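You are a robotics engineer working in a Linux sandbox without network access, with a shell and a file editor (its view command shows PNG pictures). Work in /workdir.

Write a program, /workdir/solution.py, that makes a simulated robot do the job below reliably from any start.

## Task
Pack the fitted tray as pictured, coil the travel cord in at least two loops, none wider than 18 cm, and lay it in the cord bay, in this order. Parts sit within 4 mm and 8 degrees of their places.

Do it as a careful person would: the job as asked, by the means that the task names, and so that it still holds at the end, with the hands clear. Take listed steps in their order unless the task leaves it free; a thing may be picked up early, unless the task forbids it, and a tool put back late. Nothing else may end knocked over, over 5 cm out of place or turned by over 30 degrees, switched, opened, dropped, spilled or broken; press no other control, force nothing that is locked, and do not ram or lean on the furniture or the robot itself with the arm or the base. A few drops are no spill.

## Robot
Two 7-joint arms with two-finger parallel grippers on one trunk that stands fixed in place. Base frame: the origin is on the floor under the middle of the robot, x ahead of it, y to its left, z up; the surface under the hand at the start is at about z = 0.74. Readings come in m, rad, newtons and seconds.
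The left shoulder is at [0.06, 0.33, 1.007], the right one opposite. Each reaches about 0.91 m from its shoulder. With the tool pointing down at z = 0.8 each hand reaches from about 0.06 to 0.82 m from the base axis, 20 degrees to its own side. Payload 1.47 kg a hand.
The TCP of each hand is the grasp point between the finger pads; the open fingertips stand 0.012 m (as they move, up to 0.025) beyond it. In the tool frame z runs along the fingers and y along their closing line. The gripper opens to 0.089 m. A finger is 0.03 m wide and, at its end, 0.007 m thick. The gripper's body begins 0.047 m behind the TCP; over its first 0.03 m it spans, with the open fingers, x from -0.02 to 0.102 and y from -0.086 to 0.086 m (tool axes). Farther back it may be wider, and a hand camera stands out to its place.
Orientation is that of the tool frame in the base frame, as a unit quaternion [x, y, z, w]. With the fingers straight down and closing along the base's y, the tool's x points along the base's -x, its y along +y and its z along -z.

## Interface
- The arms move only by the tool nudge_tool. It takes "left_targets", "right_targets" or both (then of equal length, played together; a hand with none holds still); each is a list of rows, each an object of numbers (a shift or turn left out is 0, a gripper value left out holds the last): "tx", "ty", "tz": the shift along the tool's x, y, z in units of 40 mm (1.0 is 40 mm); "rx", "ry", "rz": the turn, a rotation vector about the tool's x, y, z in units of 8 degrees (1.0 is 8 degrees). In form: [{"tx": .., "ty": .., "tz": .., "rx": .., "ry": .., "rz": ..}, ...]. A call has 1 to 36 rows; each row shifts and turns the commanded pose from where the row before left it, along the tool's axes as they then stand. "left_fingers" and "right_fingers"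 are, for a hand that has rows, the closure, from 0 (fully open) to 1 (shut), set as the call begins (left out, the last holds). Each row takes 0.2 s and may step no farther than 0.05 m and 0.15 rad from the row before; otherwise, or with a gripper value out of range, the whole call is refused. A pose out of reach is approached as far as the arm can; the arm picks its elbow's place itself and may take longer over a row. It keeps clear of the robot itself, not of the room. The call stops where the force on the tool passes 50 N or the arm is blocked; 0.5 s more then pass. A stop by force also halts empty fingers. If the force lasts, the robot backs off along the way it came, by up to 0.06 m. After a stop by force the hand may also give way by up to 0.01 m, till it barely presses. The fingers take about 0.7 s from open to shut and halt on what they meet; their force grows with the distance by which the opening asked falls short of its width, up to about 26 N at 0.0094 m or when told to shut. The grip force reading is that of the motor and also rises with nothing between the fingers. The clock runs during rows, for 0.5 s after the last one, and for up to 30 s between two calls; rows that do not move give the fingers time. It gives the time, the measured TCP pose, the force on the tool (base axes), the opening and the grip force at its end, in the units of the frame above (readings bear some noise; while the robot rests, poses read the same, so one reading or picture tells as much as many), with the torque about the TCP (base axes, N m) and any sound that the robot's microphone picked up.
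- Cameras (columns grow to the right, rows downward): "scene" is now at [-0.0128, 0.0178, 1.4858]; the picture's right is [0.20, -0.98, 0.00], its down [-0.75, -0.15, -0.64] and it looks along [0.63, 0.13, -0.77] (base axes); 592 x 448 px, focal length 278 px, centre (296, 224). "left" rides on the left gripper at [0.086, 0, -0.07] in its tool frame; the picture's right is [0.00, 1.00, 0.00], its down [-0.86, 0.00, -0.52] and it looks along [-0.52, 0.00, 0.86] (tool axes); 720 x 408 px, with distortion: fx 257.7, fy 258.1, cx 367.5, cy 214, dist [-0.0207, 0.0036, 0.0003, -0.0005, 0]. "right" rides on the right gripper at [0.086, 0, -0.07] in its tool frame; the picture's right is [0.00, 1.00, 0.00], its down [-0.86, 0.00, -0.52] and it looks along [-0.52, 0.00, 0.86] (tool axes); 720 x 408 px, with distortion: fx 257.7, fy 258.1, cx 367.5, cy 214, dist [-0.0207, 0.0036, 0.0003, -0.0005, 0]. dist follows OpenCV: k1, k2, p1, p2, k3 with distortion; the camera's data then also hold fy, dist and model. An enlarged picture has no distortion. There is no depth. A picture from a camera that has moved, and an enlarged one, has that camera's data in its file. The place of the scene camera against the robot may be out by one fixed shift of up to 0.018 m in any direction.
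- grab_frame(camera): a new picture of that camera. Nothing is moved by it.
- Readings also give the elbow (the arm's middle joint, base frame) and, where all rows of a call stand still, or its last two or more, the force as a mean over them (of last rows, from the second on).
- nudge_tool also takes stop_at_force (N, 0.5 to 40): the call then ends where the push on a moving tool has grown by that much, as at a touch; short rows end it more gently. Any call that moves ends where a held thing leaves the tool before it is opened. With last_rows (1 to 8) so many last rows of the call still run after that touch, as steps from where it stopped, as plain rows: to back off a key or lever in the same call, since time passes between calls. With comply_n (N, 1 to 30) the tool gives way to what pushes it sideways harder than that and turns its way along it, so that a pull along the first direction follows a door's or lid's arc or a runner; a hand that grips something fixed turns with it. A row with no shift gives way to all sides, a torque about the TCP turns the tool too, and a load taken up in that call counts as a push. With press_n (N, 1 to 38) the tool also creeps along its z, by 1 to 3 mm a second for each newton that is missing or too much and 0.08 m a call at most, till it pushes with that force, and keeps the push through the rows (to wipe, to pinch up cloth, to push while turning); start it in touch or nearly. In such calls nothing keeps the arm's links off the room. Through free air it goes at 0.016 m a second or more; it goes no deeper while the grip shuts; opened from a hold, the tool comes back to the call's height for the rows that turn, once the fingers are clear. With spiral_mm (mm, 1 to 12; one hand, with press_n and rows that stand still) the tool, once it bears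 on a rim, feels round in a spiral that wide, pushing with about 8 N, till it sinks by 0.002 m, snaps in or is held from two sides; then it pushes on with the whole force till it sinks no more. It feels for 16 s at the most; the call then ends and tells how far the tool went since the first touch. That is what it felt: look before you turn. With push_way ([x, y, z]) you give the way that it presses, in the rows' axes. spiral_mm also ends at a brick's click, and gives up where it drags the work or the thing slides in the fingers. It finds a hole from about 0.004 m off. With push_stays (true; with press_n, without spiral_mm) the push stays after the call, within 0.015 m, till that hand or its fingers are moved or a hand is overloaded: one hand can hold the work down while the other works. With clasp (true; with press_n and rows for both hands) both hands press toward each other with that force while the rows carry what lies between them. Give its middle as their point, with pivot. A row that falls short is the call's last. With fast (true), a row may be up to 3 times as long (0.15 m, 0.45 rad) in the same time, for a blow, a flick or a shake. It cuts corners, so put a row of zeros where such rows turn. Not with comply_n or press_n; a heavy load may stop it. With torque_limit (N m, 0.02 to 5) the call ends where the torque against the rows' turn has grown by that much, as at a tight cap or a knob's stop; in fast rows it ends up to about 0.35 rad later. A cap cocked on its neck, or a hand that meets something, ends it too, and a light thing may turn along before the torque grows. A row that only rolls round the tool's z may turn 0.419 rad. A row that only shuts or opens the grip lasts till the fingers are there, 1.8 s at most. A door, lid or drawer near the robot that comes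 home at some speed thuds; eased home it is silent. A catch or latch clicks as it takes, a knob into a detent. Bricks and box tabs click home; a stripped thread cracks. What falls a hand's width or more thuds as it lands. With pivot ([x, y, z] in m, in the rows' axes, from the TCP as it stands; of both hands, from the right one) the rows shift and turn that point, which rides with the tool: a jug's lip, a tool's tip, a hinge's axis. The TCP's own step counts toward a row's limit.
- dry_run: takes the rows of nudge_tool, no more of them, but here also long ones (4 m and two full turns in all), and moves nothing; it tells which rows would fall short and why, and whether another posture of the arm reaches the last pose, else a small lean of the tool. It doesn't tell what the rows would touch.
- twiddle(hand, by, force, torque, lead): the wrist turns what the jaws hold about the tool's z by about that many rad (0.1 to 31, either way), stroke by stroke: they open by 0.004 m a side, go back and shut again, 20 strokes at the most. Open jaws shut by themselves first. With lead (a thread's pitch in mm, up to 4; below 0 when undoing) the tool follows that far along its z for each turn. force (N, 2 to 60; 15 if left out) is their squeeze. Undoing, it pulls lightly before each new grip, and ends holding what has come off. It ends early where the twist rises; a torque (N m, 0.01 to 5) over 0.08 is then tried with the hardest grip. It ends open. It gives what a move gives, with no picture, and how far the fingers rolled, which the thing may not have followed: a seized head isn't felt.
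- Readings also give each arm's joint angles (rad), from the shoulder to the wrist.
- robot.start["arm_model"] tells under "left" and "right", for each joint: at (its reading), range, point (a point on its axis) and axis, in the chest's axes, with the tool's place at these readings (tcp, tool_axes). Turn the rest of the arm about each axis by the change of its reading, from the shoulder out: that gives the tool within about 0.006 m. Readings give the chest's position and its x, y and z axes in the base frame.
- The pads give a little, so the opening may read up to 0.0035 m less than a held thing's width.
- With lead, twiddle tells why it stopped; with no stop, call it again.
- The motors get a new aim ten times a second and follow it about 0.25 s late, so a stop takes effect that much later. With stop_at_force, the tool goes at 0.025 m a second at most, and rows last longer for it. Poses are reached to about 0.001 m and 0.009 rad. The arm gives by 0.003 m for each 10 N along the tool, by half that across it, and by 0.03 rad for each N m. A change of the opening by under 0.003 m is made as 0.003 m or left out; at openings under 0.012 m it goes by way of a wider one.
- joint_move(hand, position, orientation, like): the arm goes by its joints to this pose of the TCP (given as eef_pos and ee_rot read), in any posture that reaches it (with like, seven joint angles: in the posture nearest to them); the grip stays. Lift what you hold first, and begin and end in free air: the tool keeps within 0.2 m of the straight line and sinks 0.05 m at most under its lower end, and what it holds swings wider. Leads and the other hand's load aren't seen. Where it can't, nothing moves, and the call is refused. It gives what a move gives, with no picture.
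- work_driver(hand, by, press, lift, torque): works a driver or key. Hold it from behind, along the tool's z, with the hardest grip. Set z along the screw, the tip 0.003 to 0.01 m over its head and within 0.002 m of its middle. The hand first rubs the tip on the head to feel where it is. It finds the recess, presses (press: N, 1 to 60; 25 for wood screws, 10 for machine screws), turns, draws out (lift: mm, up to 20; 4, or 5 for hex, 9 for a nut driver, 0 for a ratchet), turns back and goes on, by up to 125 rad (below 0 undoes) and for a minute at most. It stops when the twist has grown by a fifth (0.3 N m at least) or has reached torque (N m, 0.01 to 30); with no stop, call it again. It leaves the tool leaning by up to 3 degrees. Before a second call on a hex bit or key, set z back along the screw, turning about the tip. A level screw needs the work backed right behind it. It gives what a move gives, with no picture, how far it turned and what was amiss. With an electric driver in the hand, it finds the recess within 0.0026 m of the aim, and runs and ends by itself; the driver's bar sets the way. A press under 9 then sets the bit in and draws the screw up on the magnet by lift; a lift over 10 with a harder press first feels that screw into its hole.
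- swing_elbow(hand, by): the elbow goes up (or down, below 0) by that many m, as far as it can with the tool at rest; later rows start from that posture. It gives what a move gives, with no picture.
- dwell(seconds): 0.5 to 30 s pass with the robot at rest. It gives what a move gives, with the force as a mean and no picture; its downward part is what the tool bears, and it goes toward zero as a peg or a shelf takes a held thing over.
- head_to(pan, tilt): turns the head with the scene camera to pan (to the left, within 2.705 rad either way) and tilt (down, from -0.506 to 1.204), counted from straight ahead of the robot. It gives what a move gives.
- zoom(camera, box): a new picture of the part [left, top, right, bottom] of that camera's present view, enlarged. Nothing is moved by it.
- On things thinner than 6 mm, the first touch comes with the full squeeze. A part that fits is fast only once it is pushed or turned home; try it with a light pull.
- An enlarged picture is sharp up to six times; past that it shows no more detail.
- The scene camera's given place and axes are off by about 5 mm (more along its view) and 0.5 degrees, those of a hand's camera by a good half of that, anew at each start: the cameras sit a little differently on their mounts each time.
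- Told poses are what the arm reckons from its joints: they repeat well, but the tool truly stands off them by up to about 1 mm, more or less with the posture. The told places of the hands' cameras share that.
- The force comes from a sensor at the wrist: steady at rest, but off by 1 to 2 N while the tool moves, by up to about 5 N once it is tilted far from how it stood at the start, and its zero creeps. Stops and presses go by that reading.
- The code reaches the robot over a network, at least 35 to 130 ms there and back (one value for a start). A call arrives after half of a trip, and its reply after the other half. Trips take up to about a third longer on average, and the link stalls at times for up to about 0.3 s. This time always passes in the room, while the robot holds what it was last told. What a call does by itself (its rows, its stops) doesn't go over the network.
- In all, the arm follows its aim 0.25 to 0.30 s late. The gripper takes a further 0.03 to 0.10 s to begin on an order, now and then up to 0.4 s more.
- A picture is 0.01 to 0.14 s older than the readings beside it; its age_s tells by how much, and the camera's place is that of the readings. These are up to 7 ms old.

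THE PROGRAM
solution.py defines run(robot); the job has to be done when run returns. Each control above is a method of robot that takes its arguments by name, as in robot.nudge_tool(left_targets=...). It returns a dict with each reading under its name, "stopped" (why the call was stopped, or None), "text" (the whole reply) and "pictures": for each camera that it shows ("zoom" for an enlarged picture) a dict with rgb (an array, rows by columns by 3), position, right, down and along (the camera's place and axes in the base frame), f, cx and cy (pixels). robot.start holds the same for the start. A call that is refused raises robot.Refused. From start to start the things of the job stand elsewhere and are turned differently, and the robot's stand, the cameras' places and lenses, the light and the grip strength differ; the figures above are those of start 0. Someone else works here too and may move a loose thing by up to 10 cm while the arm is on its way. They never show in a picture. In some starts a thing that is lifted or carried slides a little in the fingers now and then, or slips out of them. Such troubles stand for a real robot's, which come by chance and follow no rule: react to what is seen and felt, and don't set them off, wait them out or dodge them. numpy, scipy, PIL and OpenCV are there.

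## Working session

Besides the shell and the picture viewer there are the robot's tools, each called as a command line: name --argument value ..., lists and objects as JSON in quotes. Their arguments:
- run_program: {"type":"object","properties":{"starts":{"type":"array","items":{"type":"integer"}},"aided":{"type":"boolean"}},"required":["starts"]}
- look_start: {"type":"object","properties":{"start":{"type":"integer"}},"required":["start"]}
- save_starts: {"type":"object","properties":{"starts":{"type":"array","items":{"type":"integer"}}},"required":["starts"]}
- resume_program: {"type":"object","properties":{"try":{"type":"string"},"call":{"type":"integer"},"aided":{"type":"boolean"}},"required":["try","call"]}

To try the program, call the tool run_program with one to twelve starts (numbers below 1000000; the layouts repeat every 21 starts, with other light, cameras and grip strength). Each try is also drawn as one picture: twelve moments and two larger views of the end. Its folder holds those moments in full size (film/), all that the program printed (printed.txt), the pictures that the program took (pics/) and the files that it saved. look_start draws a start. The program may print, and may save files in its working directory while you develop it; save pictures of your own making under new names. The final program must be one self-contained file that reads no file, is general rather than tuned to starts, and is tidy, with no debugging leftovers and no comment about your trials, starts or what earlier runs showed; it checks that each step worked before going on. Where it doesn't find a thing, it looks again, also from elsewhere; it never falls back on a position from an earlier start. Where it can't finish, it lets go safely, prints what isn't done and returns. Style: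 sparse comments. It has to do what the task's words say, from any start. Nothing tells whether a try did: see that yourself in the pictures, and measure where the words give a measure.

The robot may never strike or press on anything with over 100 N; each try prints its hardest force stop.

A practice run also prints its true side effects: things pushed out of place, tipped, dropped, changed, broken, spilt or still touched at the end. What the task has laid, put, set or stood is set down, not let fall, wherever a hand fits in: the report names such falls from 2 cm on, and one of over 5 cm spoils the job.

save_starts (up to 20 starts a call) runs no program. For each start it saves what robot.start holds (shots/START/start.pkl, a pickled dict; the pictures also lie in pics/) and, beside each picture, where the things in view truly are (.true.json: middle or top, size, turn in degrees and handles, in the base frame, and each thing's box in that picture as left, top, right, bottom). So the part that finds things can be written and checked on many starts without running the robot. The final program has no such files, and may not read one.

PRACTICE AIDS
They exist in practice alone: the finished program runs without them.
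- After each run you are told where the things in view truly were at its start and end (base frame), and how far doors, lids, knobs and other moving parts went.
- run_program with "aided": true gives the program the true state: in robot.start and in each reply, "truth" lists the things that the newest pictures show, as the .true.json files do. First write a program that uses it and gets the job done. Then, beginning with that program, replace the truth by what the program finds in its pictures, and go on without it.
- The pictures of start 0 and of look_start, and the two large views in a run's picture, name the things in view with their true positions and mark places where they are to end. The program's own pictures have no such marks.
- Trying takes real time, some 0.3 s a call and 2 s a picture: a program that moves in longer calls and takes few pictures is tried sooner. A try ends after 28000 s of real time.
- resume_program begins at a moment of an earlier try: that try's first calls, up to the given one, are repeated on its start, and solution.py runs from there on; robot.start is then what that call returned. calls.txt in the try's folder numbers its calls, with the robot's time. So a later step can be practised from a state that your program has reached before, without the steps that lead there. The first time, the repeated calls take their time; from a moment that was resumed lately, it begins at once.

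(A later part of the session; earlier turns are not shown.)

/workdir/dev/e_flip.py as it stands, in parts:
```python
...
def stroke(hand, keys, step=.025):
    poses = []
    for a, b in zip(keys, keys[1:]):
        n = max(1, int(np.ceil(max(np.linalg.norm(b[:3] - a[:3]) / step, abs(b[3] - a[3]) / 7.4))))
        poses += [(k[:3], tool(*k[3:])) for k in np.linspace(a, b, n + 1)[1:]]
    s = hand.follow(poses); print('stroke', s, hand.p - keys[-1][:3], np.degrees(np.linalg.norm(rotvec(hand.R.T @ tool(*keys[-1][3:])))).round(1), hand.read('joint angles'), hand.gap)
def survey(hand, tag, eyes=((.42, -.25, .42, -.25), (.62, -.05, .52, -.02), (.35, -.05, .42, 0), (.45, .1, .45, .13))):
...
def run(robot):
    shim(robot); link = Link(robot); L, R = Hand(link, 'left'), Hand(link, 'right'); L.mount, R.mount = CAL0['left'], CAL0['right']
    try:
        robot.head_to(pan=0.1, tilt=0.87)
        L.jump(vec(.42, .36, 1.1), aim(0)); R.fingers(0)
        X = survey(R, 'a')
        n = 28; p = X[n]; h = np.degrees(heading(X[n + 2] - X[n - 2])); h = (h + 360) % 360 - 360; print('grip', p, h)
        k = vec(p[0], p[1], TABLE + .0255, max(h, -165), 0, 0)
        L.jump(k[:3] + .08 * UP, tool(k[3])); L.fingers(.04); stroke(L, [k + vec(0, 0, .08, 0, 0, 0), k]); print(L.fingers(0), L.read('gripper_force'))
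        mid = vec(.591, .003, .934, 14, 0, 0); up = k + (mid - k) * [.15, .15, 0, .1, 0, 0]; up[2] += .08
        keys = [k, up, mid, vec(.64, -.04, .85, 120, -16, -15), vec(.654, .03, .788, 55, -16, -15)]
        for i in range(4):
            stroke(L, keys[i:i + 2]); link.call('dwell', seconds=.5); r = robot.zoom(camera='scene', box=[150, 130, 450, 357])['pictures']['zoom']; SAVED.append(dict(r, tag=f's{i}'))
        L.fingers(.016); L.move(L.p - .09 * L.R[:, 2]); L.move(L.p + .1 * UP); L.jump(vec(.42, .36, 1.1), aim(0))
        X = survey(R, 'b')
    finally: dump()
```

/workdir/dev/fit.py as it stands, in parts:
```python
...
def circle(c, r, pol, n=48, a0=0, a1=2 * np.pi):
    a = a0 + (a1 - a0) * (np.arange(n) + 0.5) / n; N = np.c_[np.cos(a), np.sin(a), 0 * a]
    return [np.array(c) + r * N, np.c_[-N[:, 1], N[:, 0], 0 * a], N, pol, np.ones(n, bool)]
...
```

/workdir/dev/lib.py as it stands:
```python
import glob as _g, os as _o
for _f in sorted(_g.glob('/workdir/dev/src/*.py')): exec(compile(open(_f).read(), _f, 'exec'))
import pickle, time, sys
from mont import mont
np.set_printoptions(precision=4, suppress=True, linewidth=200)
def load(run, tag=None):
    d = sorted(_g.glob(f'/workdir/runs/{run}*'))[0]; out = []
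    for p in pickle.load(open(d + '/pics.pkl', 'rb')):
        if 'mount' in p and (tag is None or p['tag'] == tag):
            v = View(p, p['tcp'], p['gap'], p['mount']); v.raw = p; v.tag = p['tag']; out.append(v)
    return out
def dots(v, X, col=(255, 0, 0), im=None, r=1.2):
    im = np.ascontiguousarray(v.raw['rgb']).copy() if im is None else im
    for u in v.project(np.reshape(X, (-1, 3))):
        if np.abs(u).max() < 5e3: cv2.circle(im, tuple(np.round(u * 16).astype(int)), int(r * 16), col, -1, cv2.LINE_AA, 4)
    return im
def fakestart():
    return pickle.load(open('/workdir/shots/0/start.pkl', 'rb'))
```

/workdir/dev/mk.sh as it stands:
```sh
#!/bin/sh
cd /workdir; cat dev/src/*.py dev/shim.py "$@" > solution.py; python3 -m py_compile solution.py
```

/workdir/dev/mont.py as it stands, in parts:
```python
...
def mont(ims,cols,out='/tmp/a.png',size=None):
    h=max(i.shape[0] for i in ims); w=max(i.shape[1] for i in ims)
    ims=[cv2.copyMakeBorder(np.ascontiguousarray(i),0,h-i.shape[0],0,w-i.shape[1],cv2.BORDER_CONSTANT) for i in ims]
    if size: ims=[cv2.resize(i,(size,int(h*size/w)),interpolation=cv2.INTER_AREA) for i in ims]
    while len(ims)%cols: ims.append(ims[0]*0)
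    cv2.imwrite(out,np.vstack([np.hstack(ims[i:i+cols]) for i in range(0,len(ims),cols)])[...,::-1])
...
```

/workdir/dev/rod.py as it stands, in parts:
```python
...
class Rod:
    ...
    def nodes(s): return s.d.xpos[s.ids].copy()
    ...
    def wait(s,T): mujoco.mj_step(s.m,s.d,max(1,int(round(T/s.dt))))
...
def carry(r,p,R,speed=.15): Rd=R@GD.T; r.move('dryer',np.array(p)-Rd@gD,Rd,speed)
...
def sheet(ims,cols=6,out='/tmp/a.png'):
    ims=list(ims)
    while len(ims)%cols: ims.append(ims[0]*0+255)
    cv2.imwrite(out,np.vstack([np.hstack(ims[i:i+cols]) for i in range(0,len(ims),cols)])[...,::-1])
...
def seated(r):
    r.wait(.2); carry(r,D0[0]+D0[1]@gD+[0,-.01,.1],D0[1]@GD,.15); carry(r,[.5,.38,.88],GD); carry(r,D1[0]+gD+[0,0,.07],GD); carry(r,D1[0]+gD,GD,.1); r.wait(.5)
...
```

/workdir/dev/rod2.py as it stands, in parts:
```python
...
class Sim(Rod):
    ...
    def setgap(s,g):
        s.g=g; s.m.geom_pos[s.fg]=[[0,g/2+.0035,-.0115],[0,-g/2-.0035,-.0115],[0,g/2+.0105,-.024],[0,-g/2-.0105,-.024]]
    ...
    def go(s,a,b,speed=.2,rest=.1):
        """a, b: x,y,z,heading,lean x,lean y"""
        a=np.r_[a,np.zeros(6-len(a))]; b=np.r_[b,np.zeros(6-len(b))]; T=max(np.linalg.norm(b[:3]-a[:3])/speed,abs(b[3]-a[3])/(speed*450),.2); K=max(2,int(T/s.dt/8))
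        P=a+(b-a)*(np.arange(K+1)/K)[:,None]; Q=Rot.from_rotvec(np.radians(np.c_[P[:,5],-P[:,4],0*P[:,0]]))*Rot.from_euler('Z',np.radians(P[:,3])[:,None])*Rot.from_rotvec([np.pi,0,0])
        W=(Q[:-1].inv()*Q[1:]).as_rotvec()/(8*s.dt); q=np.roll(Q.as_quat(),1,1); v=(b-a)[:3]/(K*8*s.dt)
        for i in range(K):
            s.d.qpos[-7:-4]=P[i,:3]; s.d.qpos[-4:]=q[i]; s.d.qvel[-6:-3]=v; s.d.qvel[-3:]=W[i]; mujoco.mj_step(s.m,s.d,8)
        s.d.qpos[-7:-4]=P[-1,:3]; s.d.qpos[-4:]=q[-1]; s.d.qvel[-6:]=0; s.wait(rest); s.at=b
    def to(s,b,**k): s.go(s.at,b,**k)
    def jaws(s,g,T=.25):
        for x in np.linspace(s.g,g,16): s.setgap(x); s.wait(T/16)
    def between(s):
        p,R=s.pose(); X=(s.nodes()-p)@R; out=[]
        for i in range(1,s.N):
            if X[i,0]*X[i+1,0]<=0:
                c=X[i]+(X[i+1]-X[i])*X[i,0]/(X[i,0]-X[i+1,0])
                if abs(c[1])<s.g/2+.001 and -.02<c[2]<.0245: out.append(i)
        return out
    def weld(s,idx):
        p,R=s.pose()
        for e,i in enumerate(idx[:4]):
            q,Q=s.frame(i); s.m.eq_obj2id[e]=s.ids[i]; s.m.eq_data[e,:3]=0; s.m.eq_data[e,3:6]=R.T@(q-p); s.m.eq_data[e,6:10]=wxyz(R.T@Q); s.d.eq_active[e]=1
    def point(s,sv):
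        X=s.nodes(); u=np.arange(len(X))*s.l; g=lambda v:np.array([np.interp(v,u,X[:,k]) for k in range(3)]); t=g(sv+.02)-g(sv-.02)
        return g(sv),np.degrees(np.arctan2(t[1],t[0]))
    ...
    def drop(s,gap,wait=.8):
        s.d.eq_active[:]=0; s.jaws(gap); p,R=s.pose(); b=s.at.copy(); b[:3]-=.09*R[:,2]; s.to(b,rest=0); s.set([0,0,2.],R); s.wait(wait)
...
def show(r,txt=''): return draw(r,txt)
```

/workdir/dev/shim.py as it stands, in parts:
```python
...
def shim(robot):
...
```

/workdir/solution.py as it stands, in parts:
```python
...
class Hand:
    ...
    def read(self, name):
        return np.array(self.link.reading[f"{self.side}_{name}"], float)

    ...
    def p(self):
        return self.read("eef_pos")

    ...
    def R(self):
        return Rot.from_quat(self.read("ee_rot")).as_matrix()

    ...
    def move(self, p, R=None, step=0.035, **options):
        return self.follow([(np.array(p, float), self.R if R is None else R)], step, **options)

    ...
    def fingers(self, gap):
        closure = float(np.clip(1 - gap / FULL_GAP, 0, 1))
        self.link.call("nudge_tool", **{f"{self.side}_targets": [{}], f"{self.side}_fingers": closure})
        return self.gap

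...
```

View /tmp/a.png

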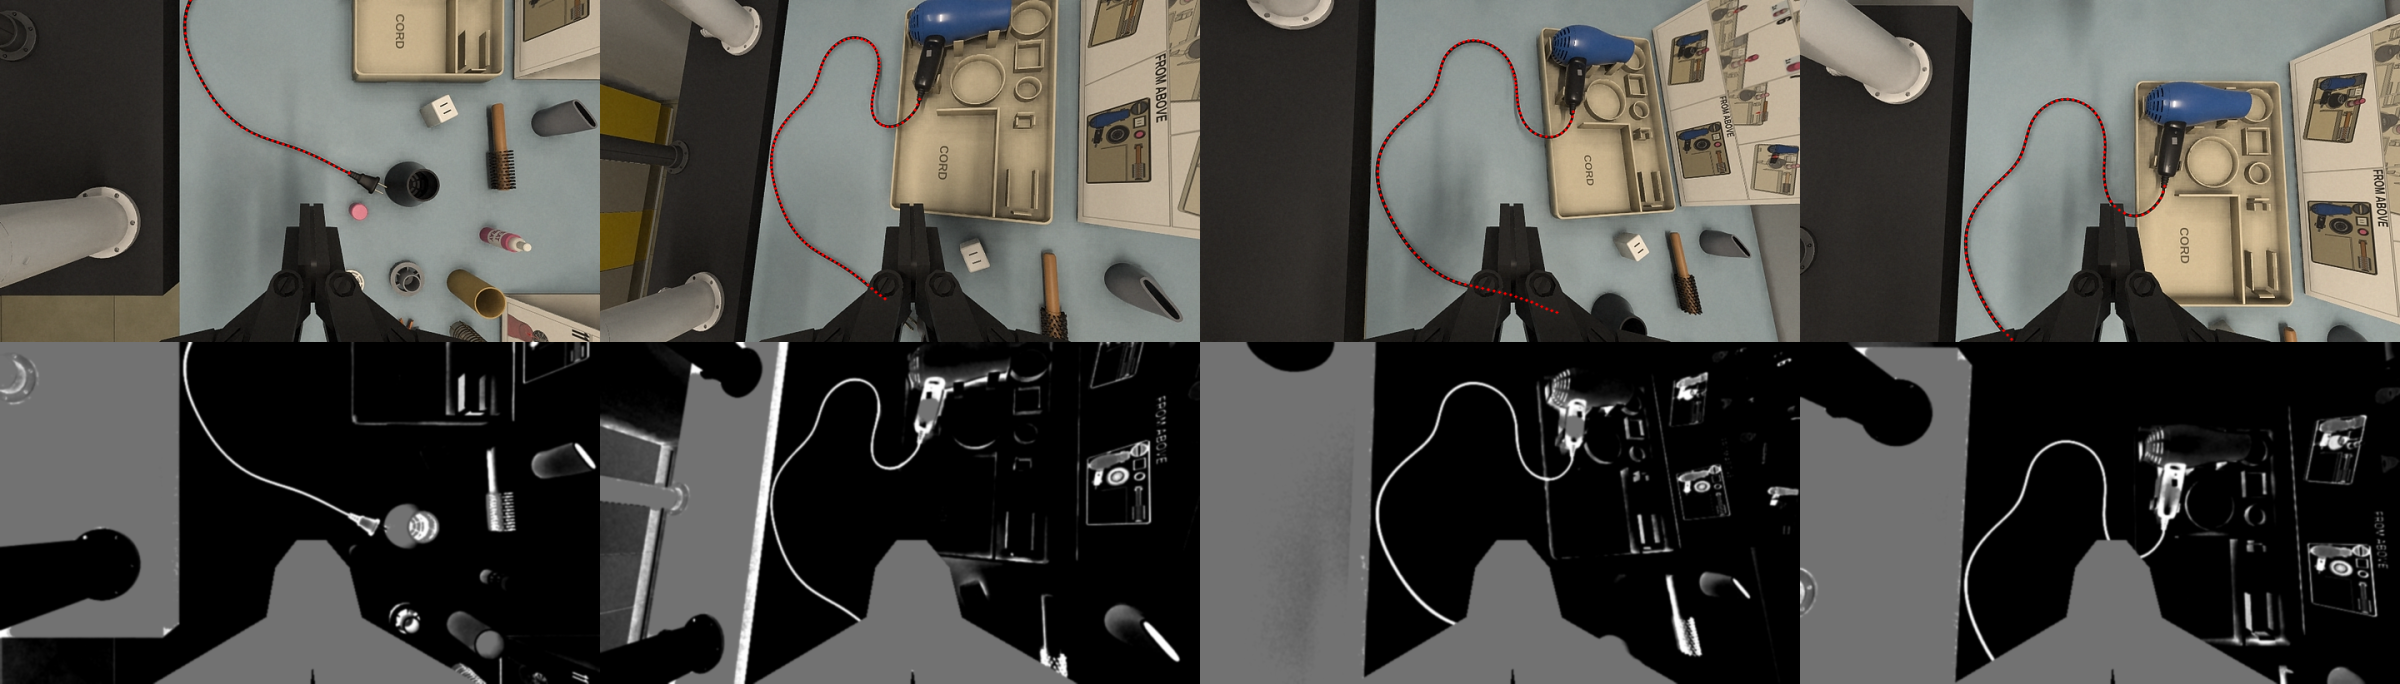

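```bash
cd /workdir
python3 - <<'E'
s=open('dev/e_flip.py').read()
s=s.replace("n = 28","n = 31").replace("max(h, -165)","max(h, -180)")
s=s.replace("hand.read('joint angles'), hand.gap)","hand.read('joint angles').round(2), hand.gap, hand.read('wrist_force'), hand.read('gripper_force'))")
s=s.replace("SAVED.append(dict(r, tag=f's{i}'))","SAVED.append(dict(r, tag=f's{i}')); tr()")
s=s.replace("L.fingers(.016); L.move(L.p - .09 * L.R[:, 2]);","L.fingers(.016); tr(); L.move(L.p - .09 * L.R[:, 2]); tr();")
s=s.replace("    try:\n        robot.head_to","    def tr(): print([(t['name'], t.get('centre', t.get('top'))) for t in robot.grab_frame(camera='scene')['truth'] if 'bay' in t['name'] or 'tray' in t['name']])\n    try:\n        robot.head_to")
open('dev/e_flip.py','w').write(s)
E
dev/mk.sh dev/e_flip.py
cat > dev/t_flip.py <<'E'
from lib import *
run=sys.argv[1]; d=sorted(__import__('glob').glob(f'/workdir/runs/{run}*'))[0]; P=pickle.load(open(d+'/pics.pkl','rb')); ims=[p['rgb'] for p in P if 'mount' not in p]
for tag in sys.argv[2].split(','):
    X=np.load(f'{d}/trace_{tag}.npy'); V=load(run,tag); ims+=[dots(v,X) for v in V[1::2]]
mont([cv2.resize(i,(720,int(720*i.shape[0]/i.shape[1])))[:440] for i in ims],3,size=520)
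E
```

```text
(no output)
```

resume_program --try "runs/007_start0" --call 34 --aided true

```text
start 0: the program ran to its end; ended at 107 s after 47 calls; force stops 0; side effects: none; picture: runs/013_start0/film.png
truly, at the start (base frame, m): blue travel dryer middle [0.731, 0.453, 0.761], turned -92.0 degrees; diffuser bowl middle [0.6, -0.26, 0.768], turned -70.0 degrees; styling nozzle middle [0.854, -0.149, 0.767], turned 129.0 degrees; plug adapter middle [0.645, -0.136, 0.76], turned -63.0 degrees; heat spray middle [0.748, -0.352, 0.775], turned 129.0 degrees; round brush middle [0.758, -0.195, 0.755], turned -85.0 degrees; heat spray cap middle [0.511, -0.308, 0.752], turned -66.0 degrees; travel cord middle [0.511, 0.258, 0.743]; cord bay top [0.586, 0.012, 0.745], turned -90.0 degrees; travel dryer plug middle [0.465, -0.223, 0.748], turned -180.0 degrees; lint filter middle [0.5, -0.44, 0.749], turned -90.0 degrees; motor carrier middle [0.6, -0.43, 0.752], turned -90.0 degrees; fitted tray middle [0.625, 0.11, 0.762], turned -90.0 degrees; filter cap middle [0.5, -0.53, 0.752], turned -90.0 degrees; mica sleeve middle [0.7, -0.44, 0.771], turned -90.0 degrees
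truly, at the end (base frame, m): blue travel dryer middle [0.598, 0.199, 0.781], turned -88.0 degrees; diffuser bowl middle [0.601, -0.261, 0.768], turned -70.0 degrees; styling nozzle middle [0.854, -0.149, 0.767], turned 129.0 degrees; plug adapter middle [0.645, -0.136, 0.76], turned -63.0 degrees; heat spray middle [0.748, -0.352, 0.775], turned 129.0 degrees; round brush middle [0.758, -0.195, 0.755], turned -85.0 degrees; heat spray cap middle [0.511, -0.308, 0.752], turned -66.0 degrees; travel cord middle [0.464, -0.051, 0.767]; cord bay top [0.589, 0.012, 0.745], turned -89.0 degrees; lint filter middle [0.5, -0.44, 0.749], turned -90.0 degrees; travel dryer plug middle [0.53, -0.236, 0.748], turned -86.0 degrees; filter cap middle [0.5, -0.53, 0.752], turned -90.0 degrees; motor carrier middle [0.6, -0.43, 0.752], turned -90.0 degrees; mica sleeve middle [0.7, -0.44, 0.771], turned -90.0 degrees
a support 0.74 0.54
grip [0.4154 0.2621 0.7406] -218.6093026732674
stroke None [-0.0001 -0.0005  0.0006] 0.3 [ 0.26  0.08 -0.07  2.64  0.02  0.42 -2.96] 0.0399 [ 0.4 -0.1 -0.1] 0.0
0.0046 25.6
stroke None [-0.0009  0.0001  0.0004] 0.4 [ 0.3  -0.05 -0.03  2.49 -0.01  0.7  -2.52] 0.0046 [-0.2  0.1 -0.2] 25.5
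[('cord bay', [0.586, 0.012, 0.745]), ('fitted tray', [0.625, 0.11, 0.762])]
stroke None [ 0.0008 -0.0001  0.0007] 0.3 [ 0.65  0.56 -0.13  1.36  0.08  1.22  0.75] 0.0046 [-0.4 -0.7 -0.1] 26.0
[('cord bay', [0.586, 0.012, 0.745]), ('fitted tray', [0.625, 0.11, 0.762])]
stroke None [-0.0004  0.0001 -0.0008] 0.1 [ 0.51  1.18 -0.21  0.57  0.55  1.57  2.45] 0.0046 [-0.7  1.   0.3] 26.1
[('cord bay', [0.586, 0.012, 0.745]), ('fitted tray', [0.625, 0.11, 0.762])]
stroke None [-0.0001 -0.0003  0.0006] 0.4 [ 0.39  1.08 -0.08  0.89  0.42  1.37  1.18] 0.0046 [-0.1 -0.4  1. ] 25.7
[('cord bay', [0.586, 0.012, 0.745]), ('fitted tray', [0.625, 0.11, 0.762])]
[('cord bay', [0.587, 0.012, 0.745]), ('fitted tray', [0.626, 0.11, 0.762])]
[('cord bay', [0.589, 0.012, 0.745]), ('fitted tray', [0.627, 0.11, 0.762])]
b support 0.77 0.47
```

```bash
cd /workdir; python3 dev/t_flip.py 013 b
```

```text
(no output)
```

View /tmp/a.png

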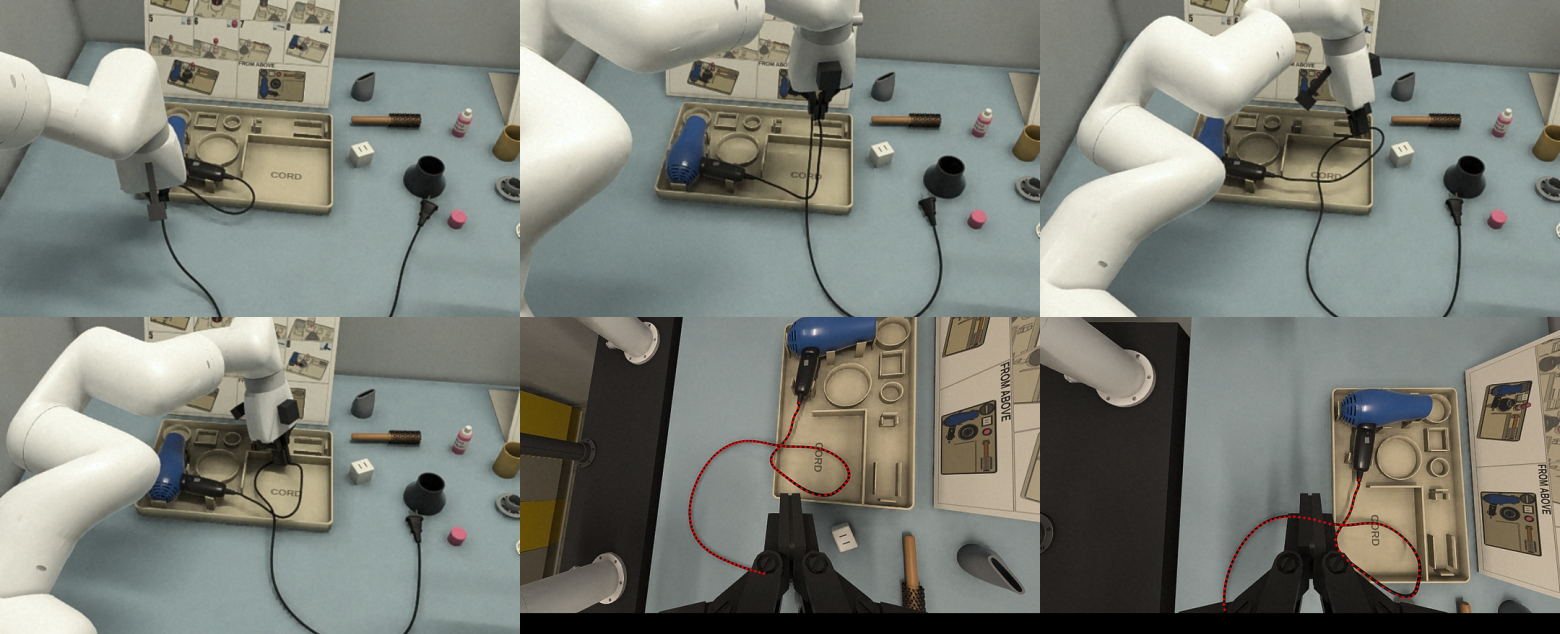

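```bash
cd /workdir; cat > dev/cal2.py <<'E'
from rod2 import *
import sys
A=np.load('runs/013_start0/trace_a.npy'); B=np.load('runs/013_start0/trace_b.npy')
def res(r): 
    X=r.nodes(); u=np.linspace(0,1,len(X)); v=np.linspace(0,1,111); return np.c_[[np.interp(v,u,X[:,k]) for k in range(3)]].T
def drag(r,X,T=1.5):
    """pull the nodes onto the traced line"""
    u=np.linspace(0,1,r.N+1); G=np.c_[[np.interp(u,np.linspace(0,1,len(X)),X[:,k]) for k in range(3)]].T; X0=r.nodes(); K=int(T/r.dt)
    for i in range(K):
        w=min(1,i/K*1.5); e=X0+(G-X0)*w-r.nodes(); e[:,2]*=.3; r.d.xfrc_applied[r.ids,:3]=e*6; r.d.xfrc_applied[r.ids[-1],:3]*=8; mujoco.mj_step(r.m,r.d)
    r.d.xfrc_applied[:]=0; r.wait(.5)
def play(ims=None,**kw):
    r=Sim(packed=False,**kw); seated(r); drag(r,A); out=[res(r)]
    k=np.array([.4154,.2621,.7655,-180,0,0]); r.setgap(.04); r.go(k+[0,0,.05,0,0,0],k); r.jaws(.0053); r.weld(r.between())
    mid=np.array([.591,.003,.934,14,0,0]); up=k+(mid-k)*[.15,.15,0,.1,0,0]; up[2]+=.08
    for k in (up,mid,[.64,-.04,.85,120,-16,-15],[.654,.03,.788,55,-16,-15]):
        r.to(np.array(k,float),speed=.13,rest=.5); out.append(res(r))
        if ims is not None: ims.append(show(r))
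    r.drop(.016,2); out.append(res(r))
    if ims is not None: ims.append(show(r))
    return out
if __name__=='__main__':
    ims=[]
    print(B[::6].round(3).tolist())
    for kw in ({},dict(mu=.7),dict(mplug=.05),dict(gj=.6),dict(muc=.9,mutray=.9)):
        o=play(ims,**kw); print(kw,np.linalg.norm(o[0]-A,axis=1).mean().round(4),np.linalg.norm(o[-1]-B,axis=1).mean().round(4),((o[-1][::10,2]-.74)*1000).round())
        im=ims[-1]
        for p in B[::2]: cv2.circle(im,(int((.38-p[1])*380),int((.84-p[0])*380)),1,(200,0,200),-1)
    print(((B[::10,2]-.74)*1000).round()); sheet(ims,5)
E
python3 dev/cal2.py
```

```text
[[0.547, 0.112, 0.781], [0.531, 0.054, 0.778], [0.502, 0.005, 0.784], [0.532, -0.032, 0.816], [0.581, -0.058, 0.84], [0.629, -0.052, 0.813], [0.642, -0.01, 0.777], [0.601, 0.024, 0.755], [0.543, 0.028, 0.766], [0.484, 0.032, 0.771], [0.426, 0.04, 0.758], [0.369, 0.027, 0.745], [0.325, -0.012, 0.743], [0.297, -0.065, 0.743], [0.287, -0.124, 0.741], [0.305, -0.18, 0.741], [0.353, -0.215, 0.743], [0.411, -0.231, 0.743], [0.47, -0.237, 0.743]]
{} 0.2654 0.3252 [7. 2. 2. 2. 2. 2. 2. 2. 2. 2. 3. 8.]
{'mu': 0.7} 0.2654 0.3252 [7. 2. 2. 2. 2. 2. 2. 2. 2. 2. 3. 8.]
{'mplug': 0.05} 0.2653 0.3252 [7. 2. 2. 2. 2. 2. 2. 2. 2. 2. 3. 9.]
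{'gj': 0.6} 0.2654 0.3252 [7. 2. 2. 2. 2. 2. 2. 2. 2. 2. 3. 8.]
{'muc': 0.9, 'mutray': 0.9} 0.2654 0.3252 [7. 2. 2. 2. 2. 2. 2. 2. 2. 2. 3. 8.]
[41. 37. 86. 73. 18. 31. 18.  3.  3.  1.  3.  3.]
```

View /tmp/a.png

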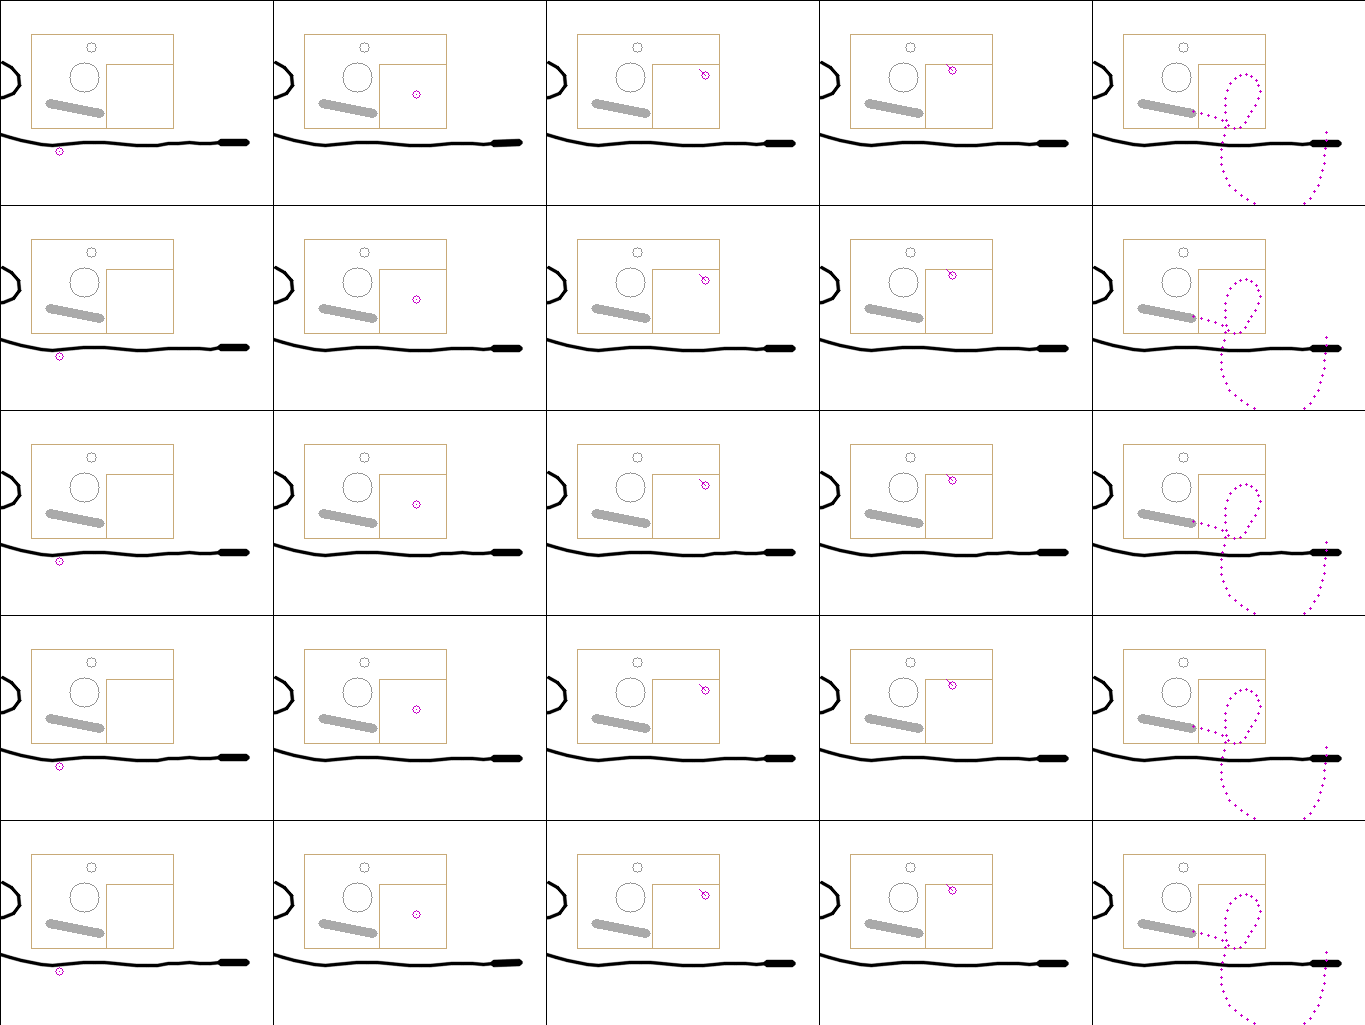

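```bash
cd /workdir; python3 - <<'E'
s=open('dev/cal2.py').read()
s=s.replace("seated(r); drag(r,A); out","as007(r); out")
s=s.replace("def play(","""def as007(r):
    r.wait(.3); p=D0[0]+D0[1]@gD; place=D1[0]+gD; carry(r,p+[0,-.01,.1],D0[1]@GD,.1)
    for q in ([.5,.38,.88],[.38,.3,.86],[.38,.05,.86],place+[0,-.03,.07],place+[0,0,.05]): carry(r,q,GD)
    carry(r,place,GD,.05); r.wait(.5)
def play(""").replace("    print(B[::6].round(3).tolist())\n","")
s=s.replace("k=np.array([.4154,.2621,.7655,-180,0,0]);","k=np.array([*r.point(.31*r.l*r.N/1.1)[0][:2],.7655,-180,0,0]);")
s=s.replace("        im=ims[-1]\n","        im=ims[-1]\n        for p in A[::2]: cv2.circle(ims[-5],(int((.38-p[1])*380),int((.84-p[0])*380)),1,(200,0,200),-1)\n")
open('dev/cal2.py','w').write(s)
E
python3 dev/cal2.py
```

```text
{} 0.111 0.1002 [41. 61. 17. 28. 85. 43. 21.  5.  2.  2.  3.  8.]
{'mu': 0.7} 0.1112 0.098 [41. 53. 12. 32. 91. 47. 22.  5.  2.  2.  3.  8.]
{'mplug': 0.05} 0.1086 0.1008 [41. 62. 17. 25. 73. 43. 15.  2.  4.  3. 10. 13.]
{'gj': 0.6} 0.1145 0.111 [41. 60. 20. 22. 80. 41. 24.  8.  2.  3.  3.  8.]
{'muc': 0.9, 'mutray': 0.9} 0.111 0.1062 [41. 51. 12. 34. 98. 48. 21.  5.  2.  3.  3.  8.]
[41. 37. 86. 73. 18. 31. 18.  3.  3.  1.  3.  3.]
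```

View /tmp/a.png

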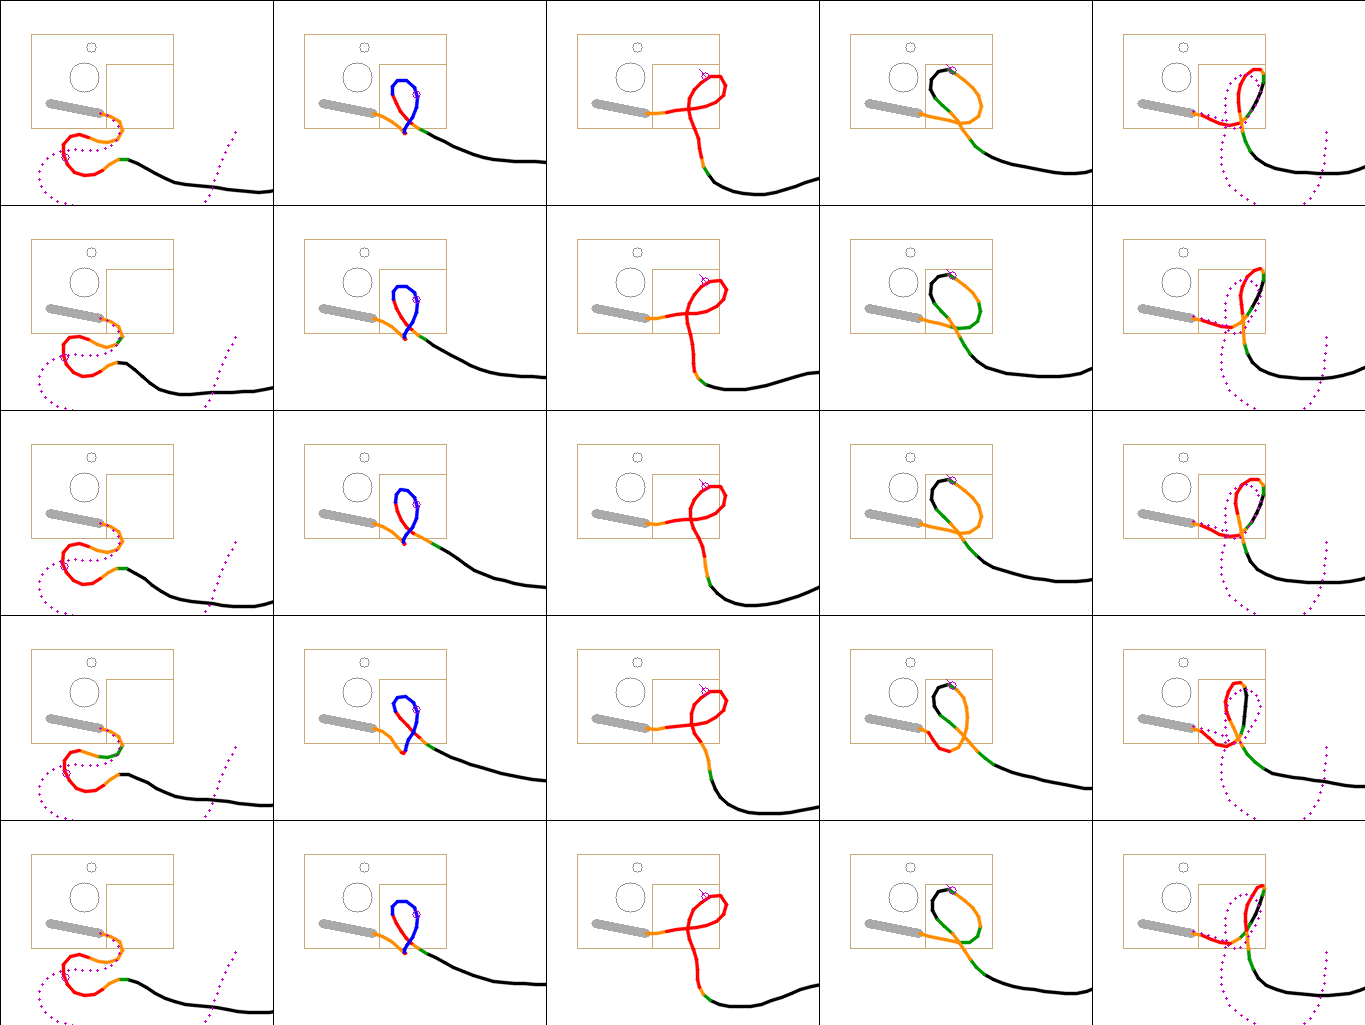

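```bash
cd /workdir; python3 - <<'E'
s=open('dev/cal2.py').read()
s=s.replace("as007(r); out","seated(r); drag(r,A,4); out")
s=s.replace("e[:,2]*=.3; r.d.xfrc_applied[r.ids,:3]=e*6; r.d.xfrc_applied[r.ids[-1],:3]*=8;","e[:,2]*=0; e=e[:-1]+e[1:]; r.d.xfrc_applied[r.ids[:-1],:3]=e*.5; r.d.xfrc_applied[r.ids[-1],:3]=3*e[-1];")
open('dev/cal2.py','w').write(s)
E
python3 dev/cal2.py
```

```text
{} 0.0066 0.0445 [41. 54. 12. 34. 93. 46. 22.  6.  2.  2.  3.  8.]
{'mu': 0.7} 0.007 0.1595 [41. 29.  9.  3.  2.  2.  3.  2.  2.  2.  3.  8.]
{'mplug': 0.05} 0.0073 0.1582 [41. 29.  9.  2.  2.  2.  2.  2.  2.  2.  3.  8.]
{'gj': 0.6} 0.0066 0.1524 [41. 27.  8.  2.  2.  2.  2.  2.  2.  2.  3.  8.]
{'muc': 0.9, 'mutray': 0.9} 0.0066 0.0449 [41. 51. 11. 38. 79. 62. 33.  6.  3.  3.  9. 13.]
[41. 37. 86. 73. 18. 31. 18.  3.  3.  1.  3.  3.]
```

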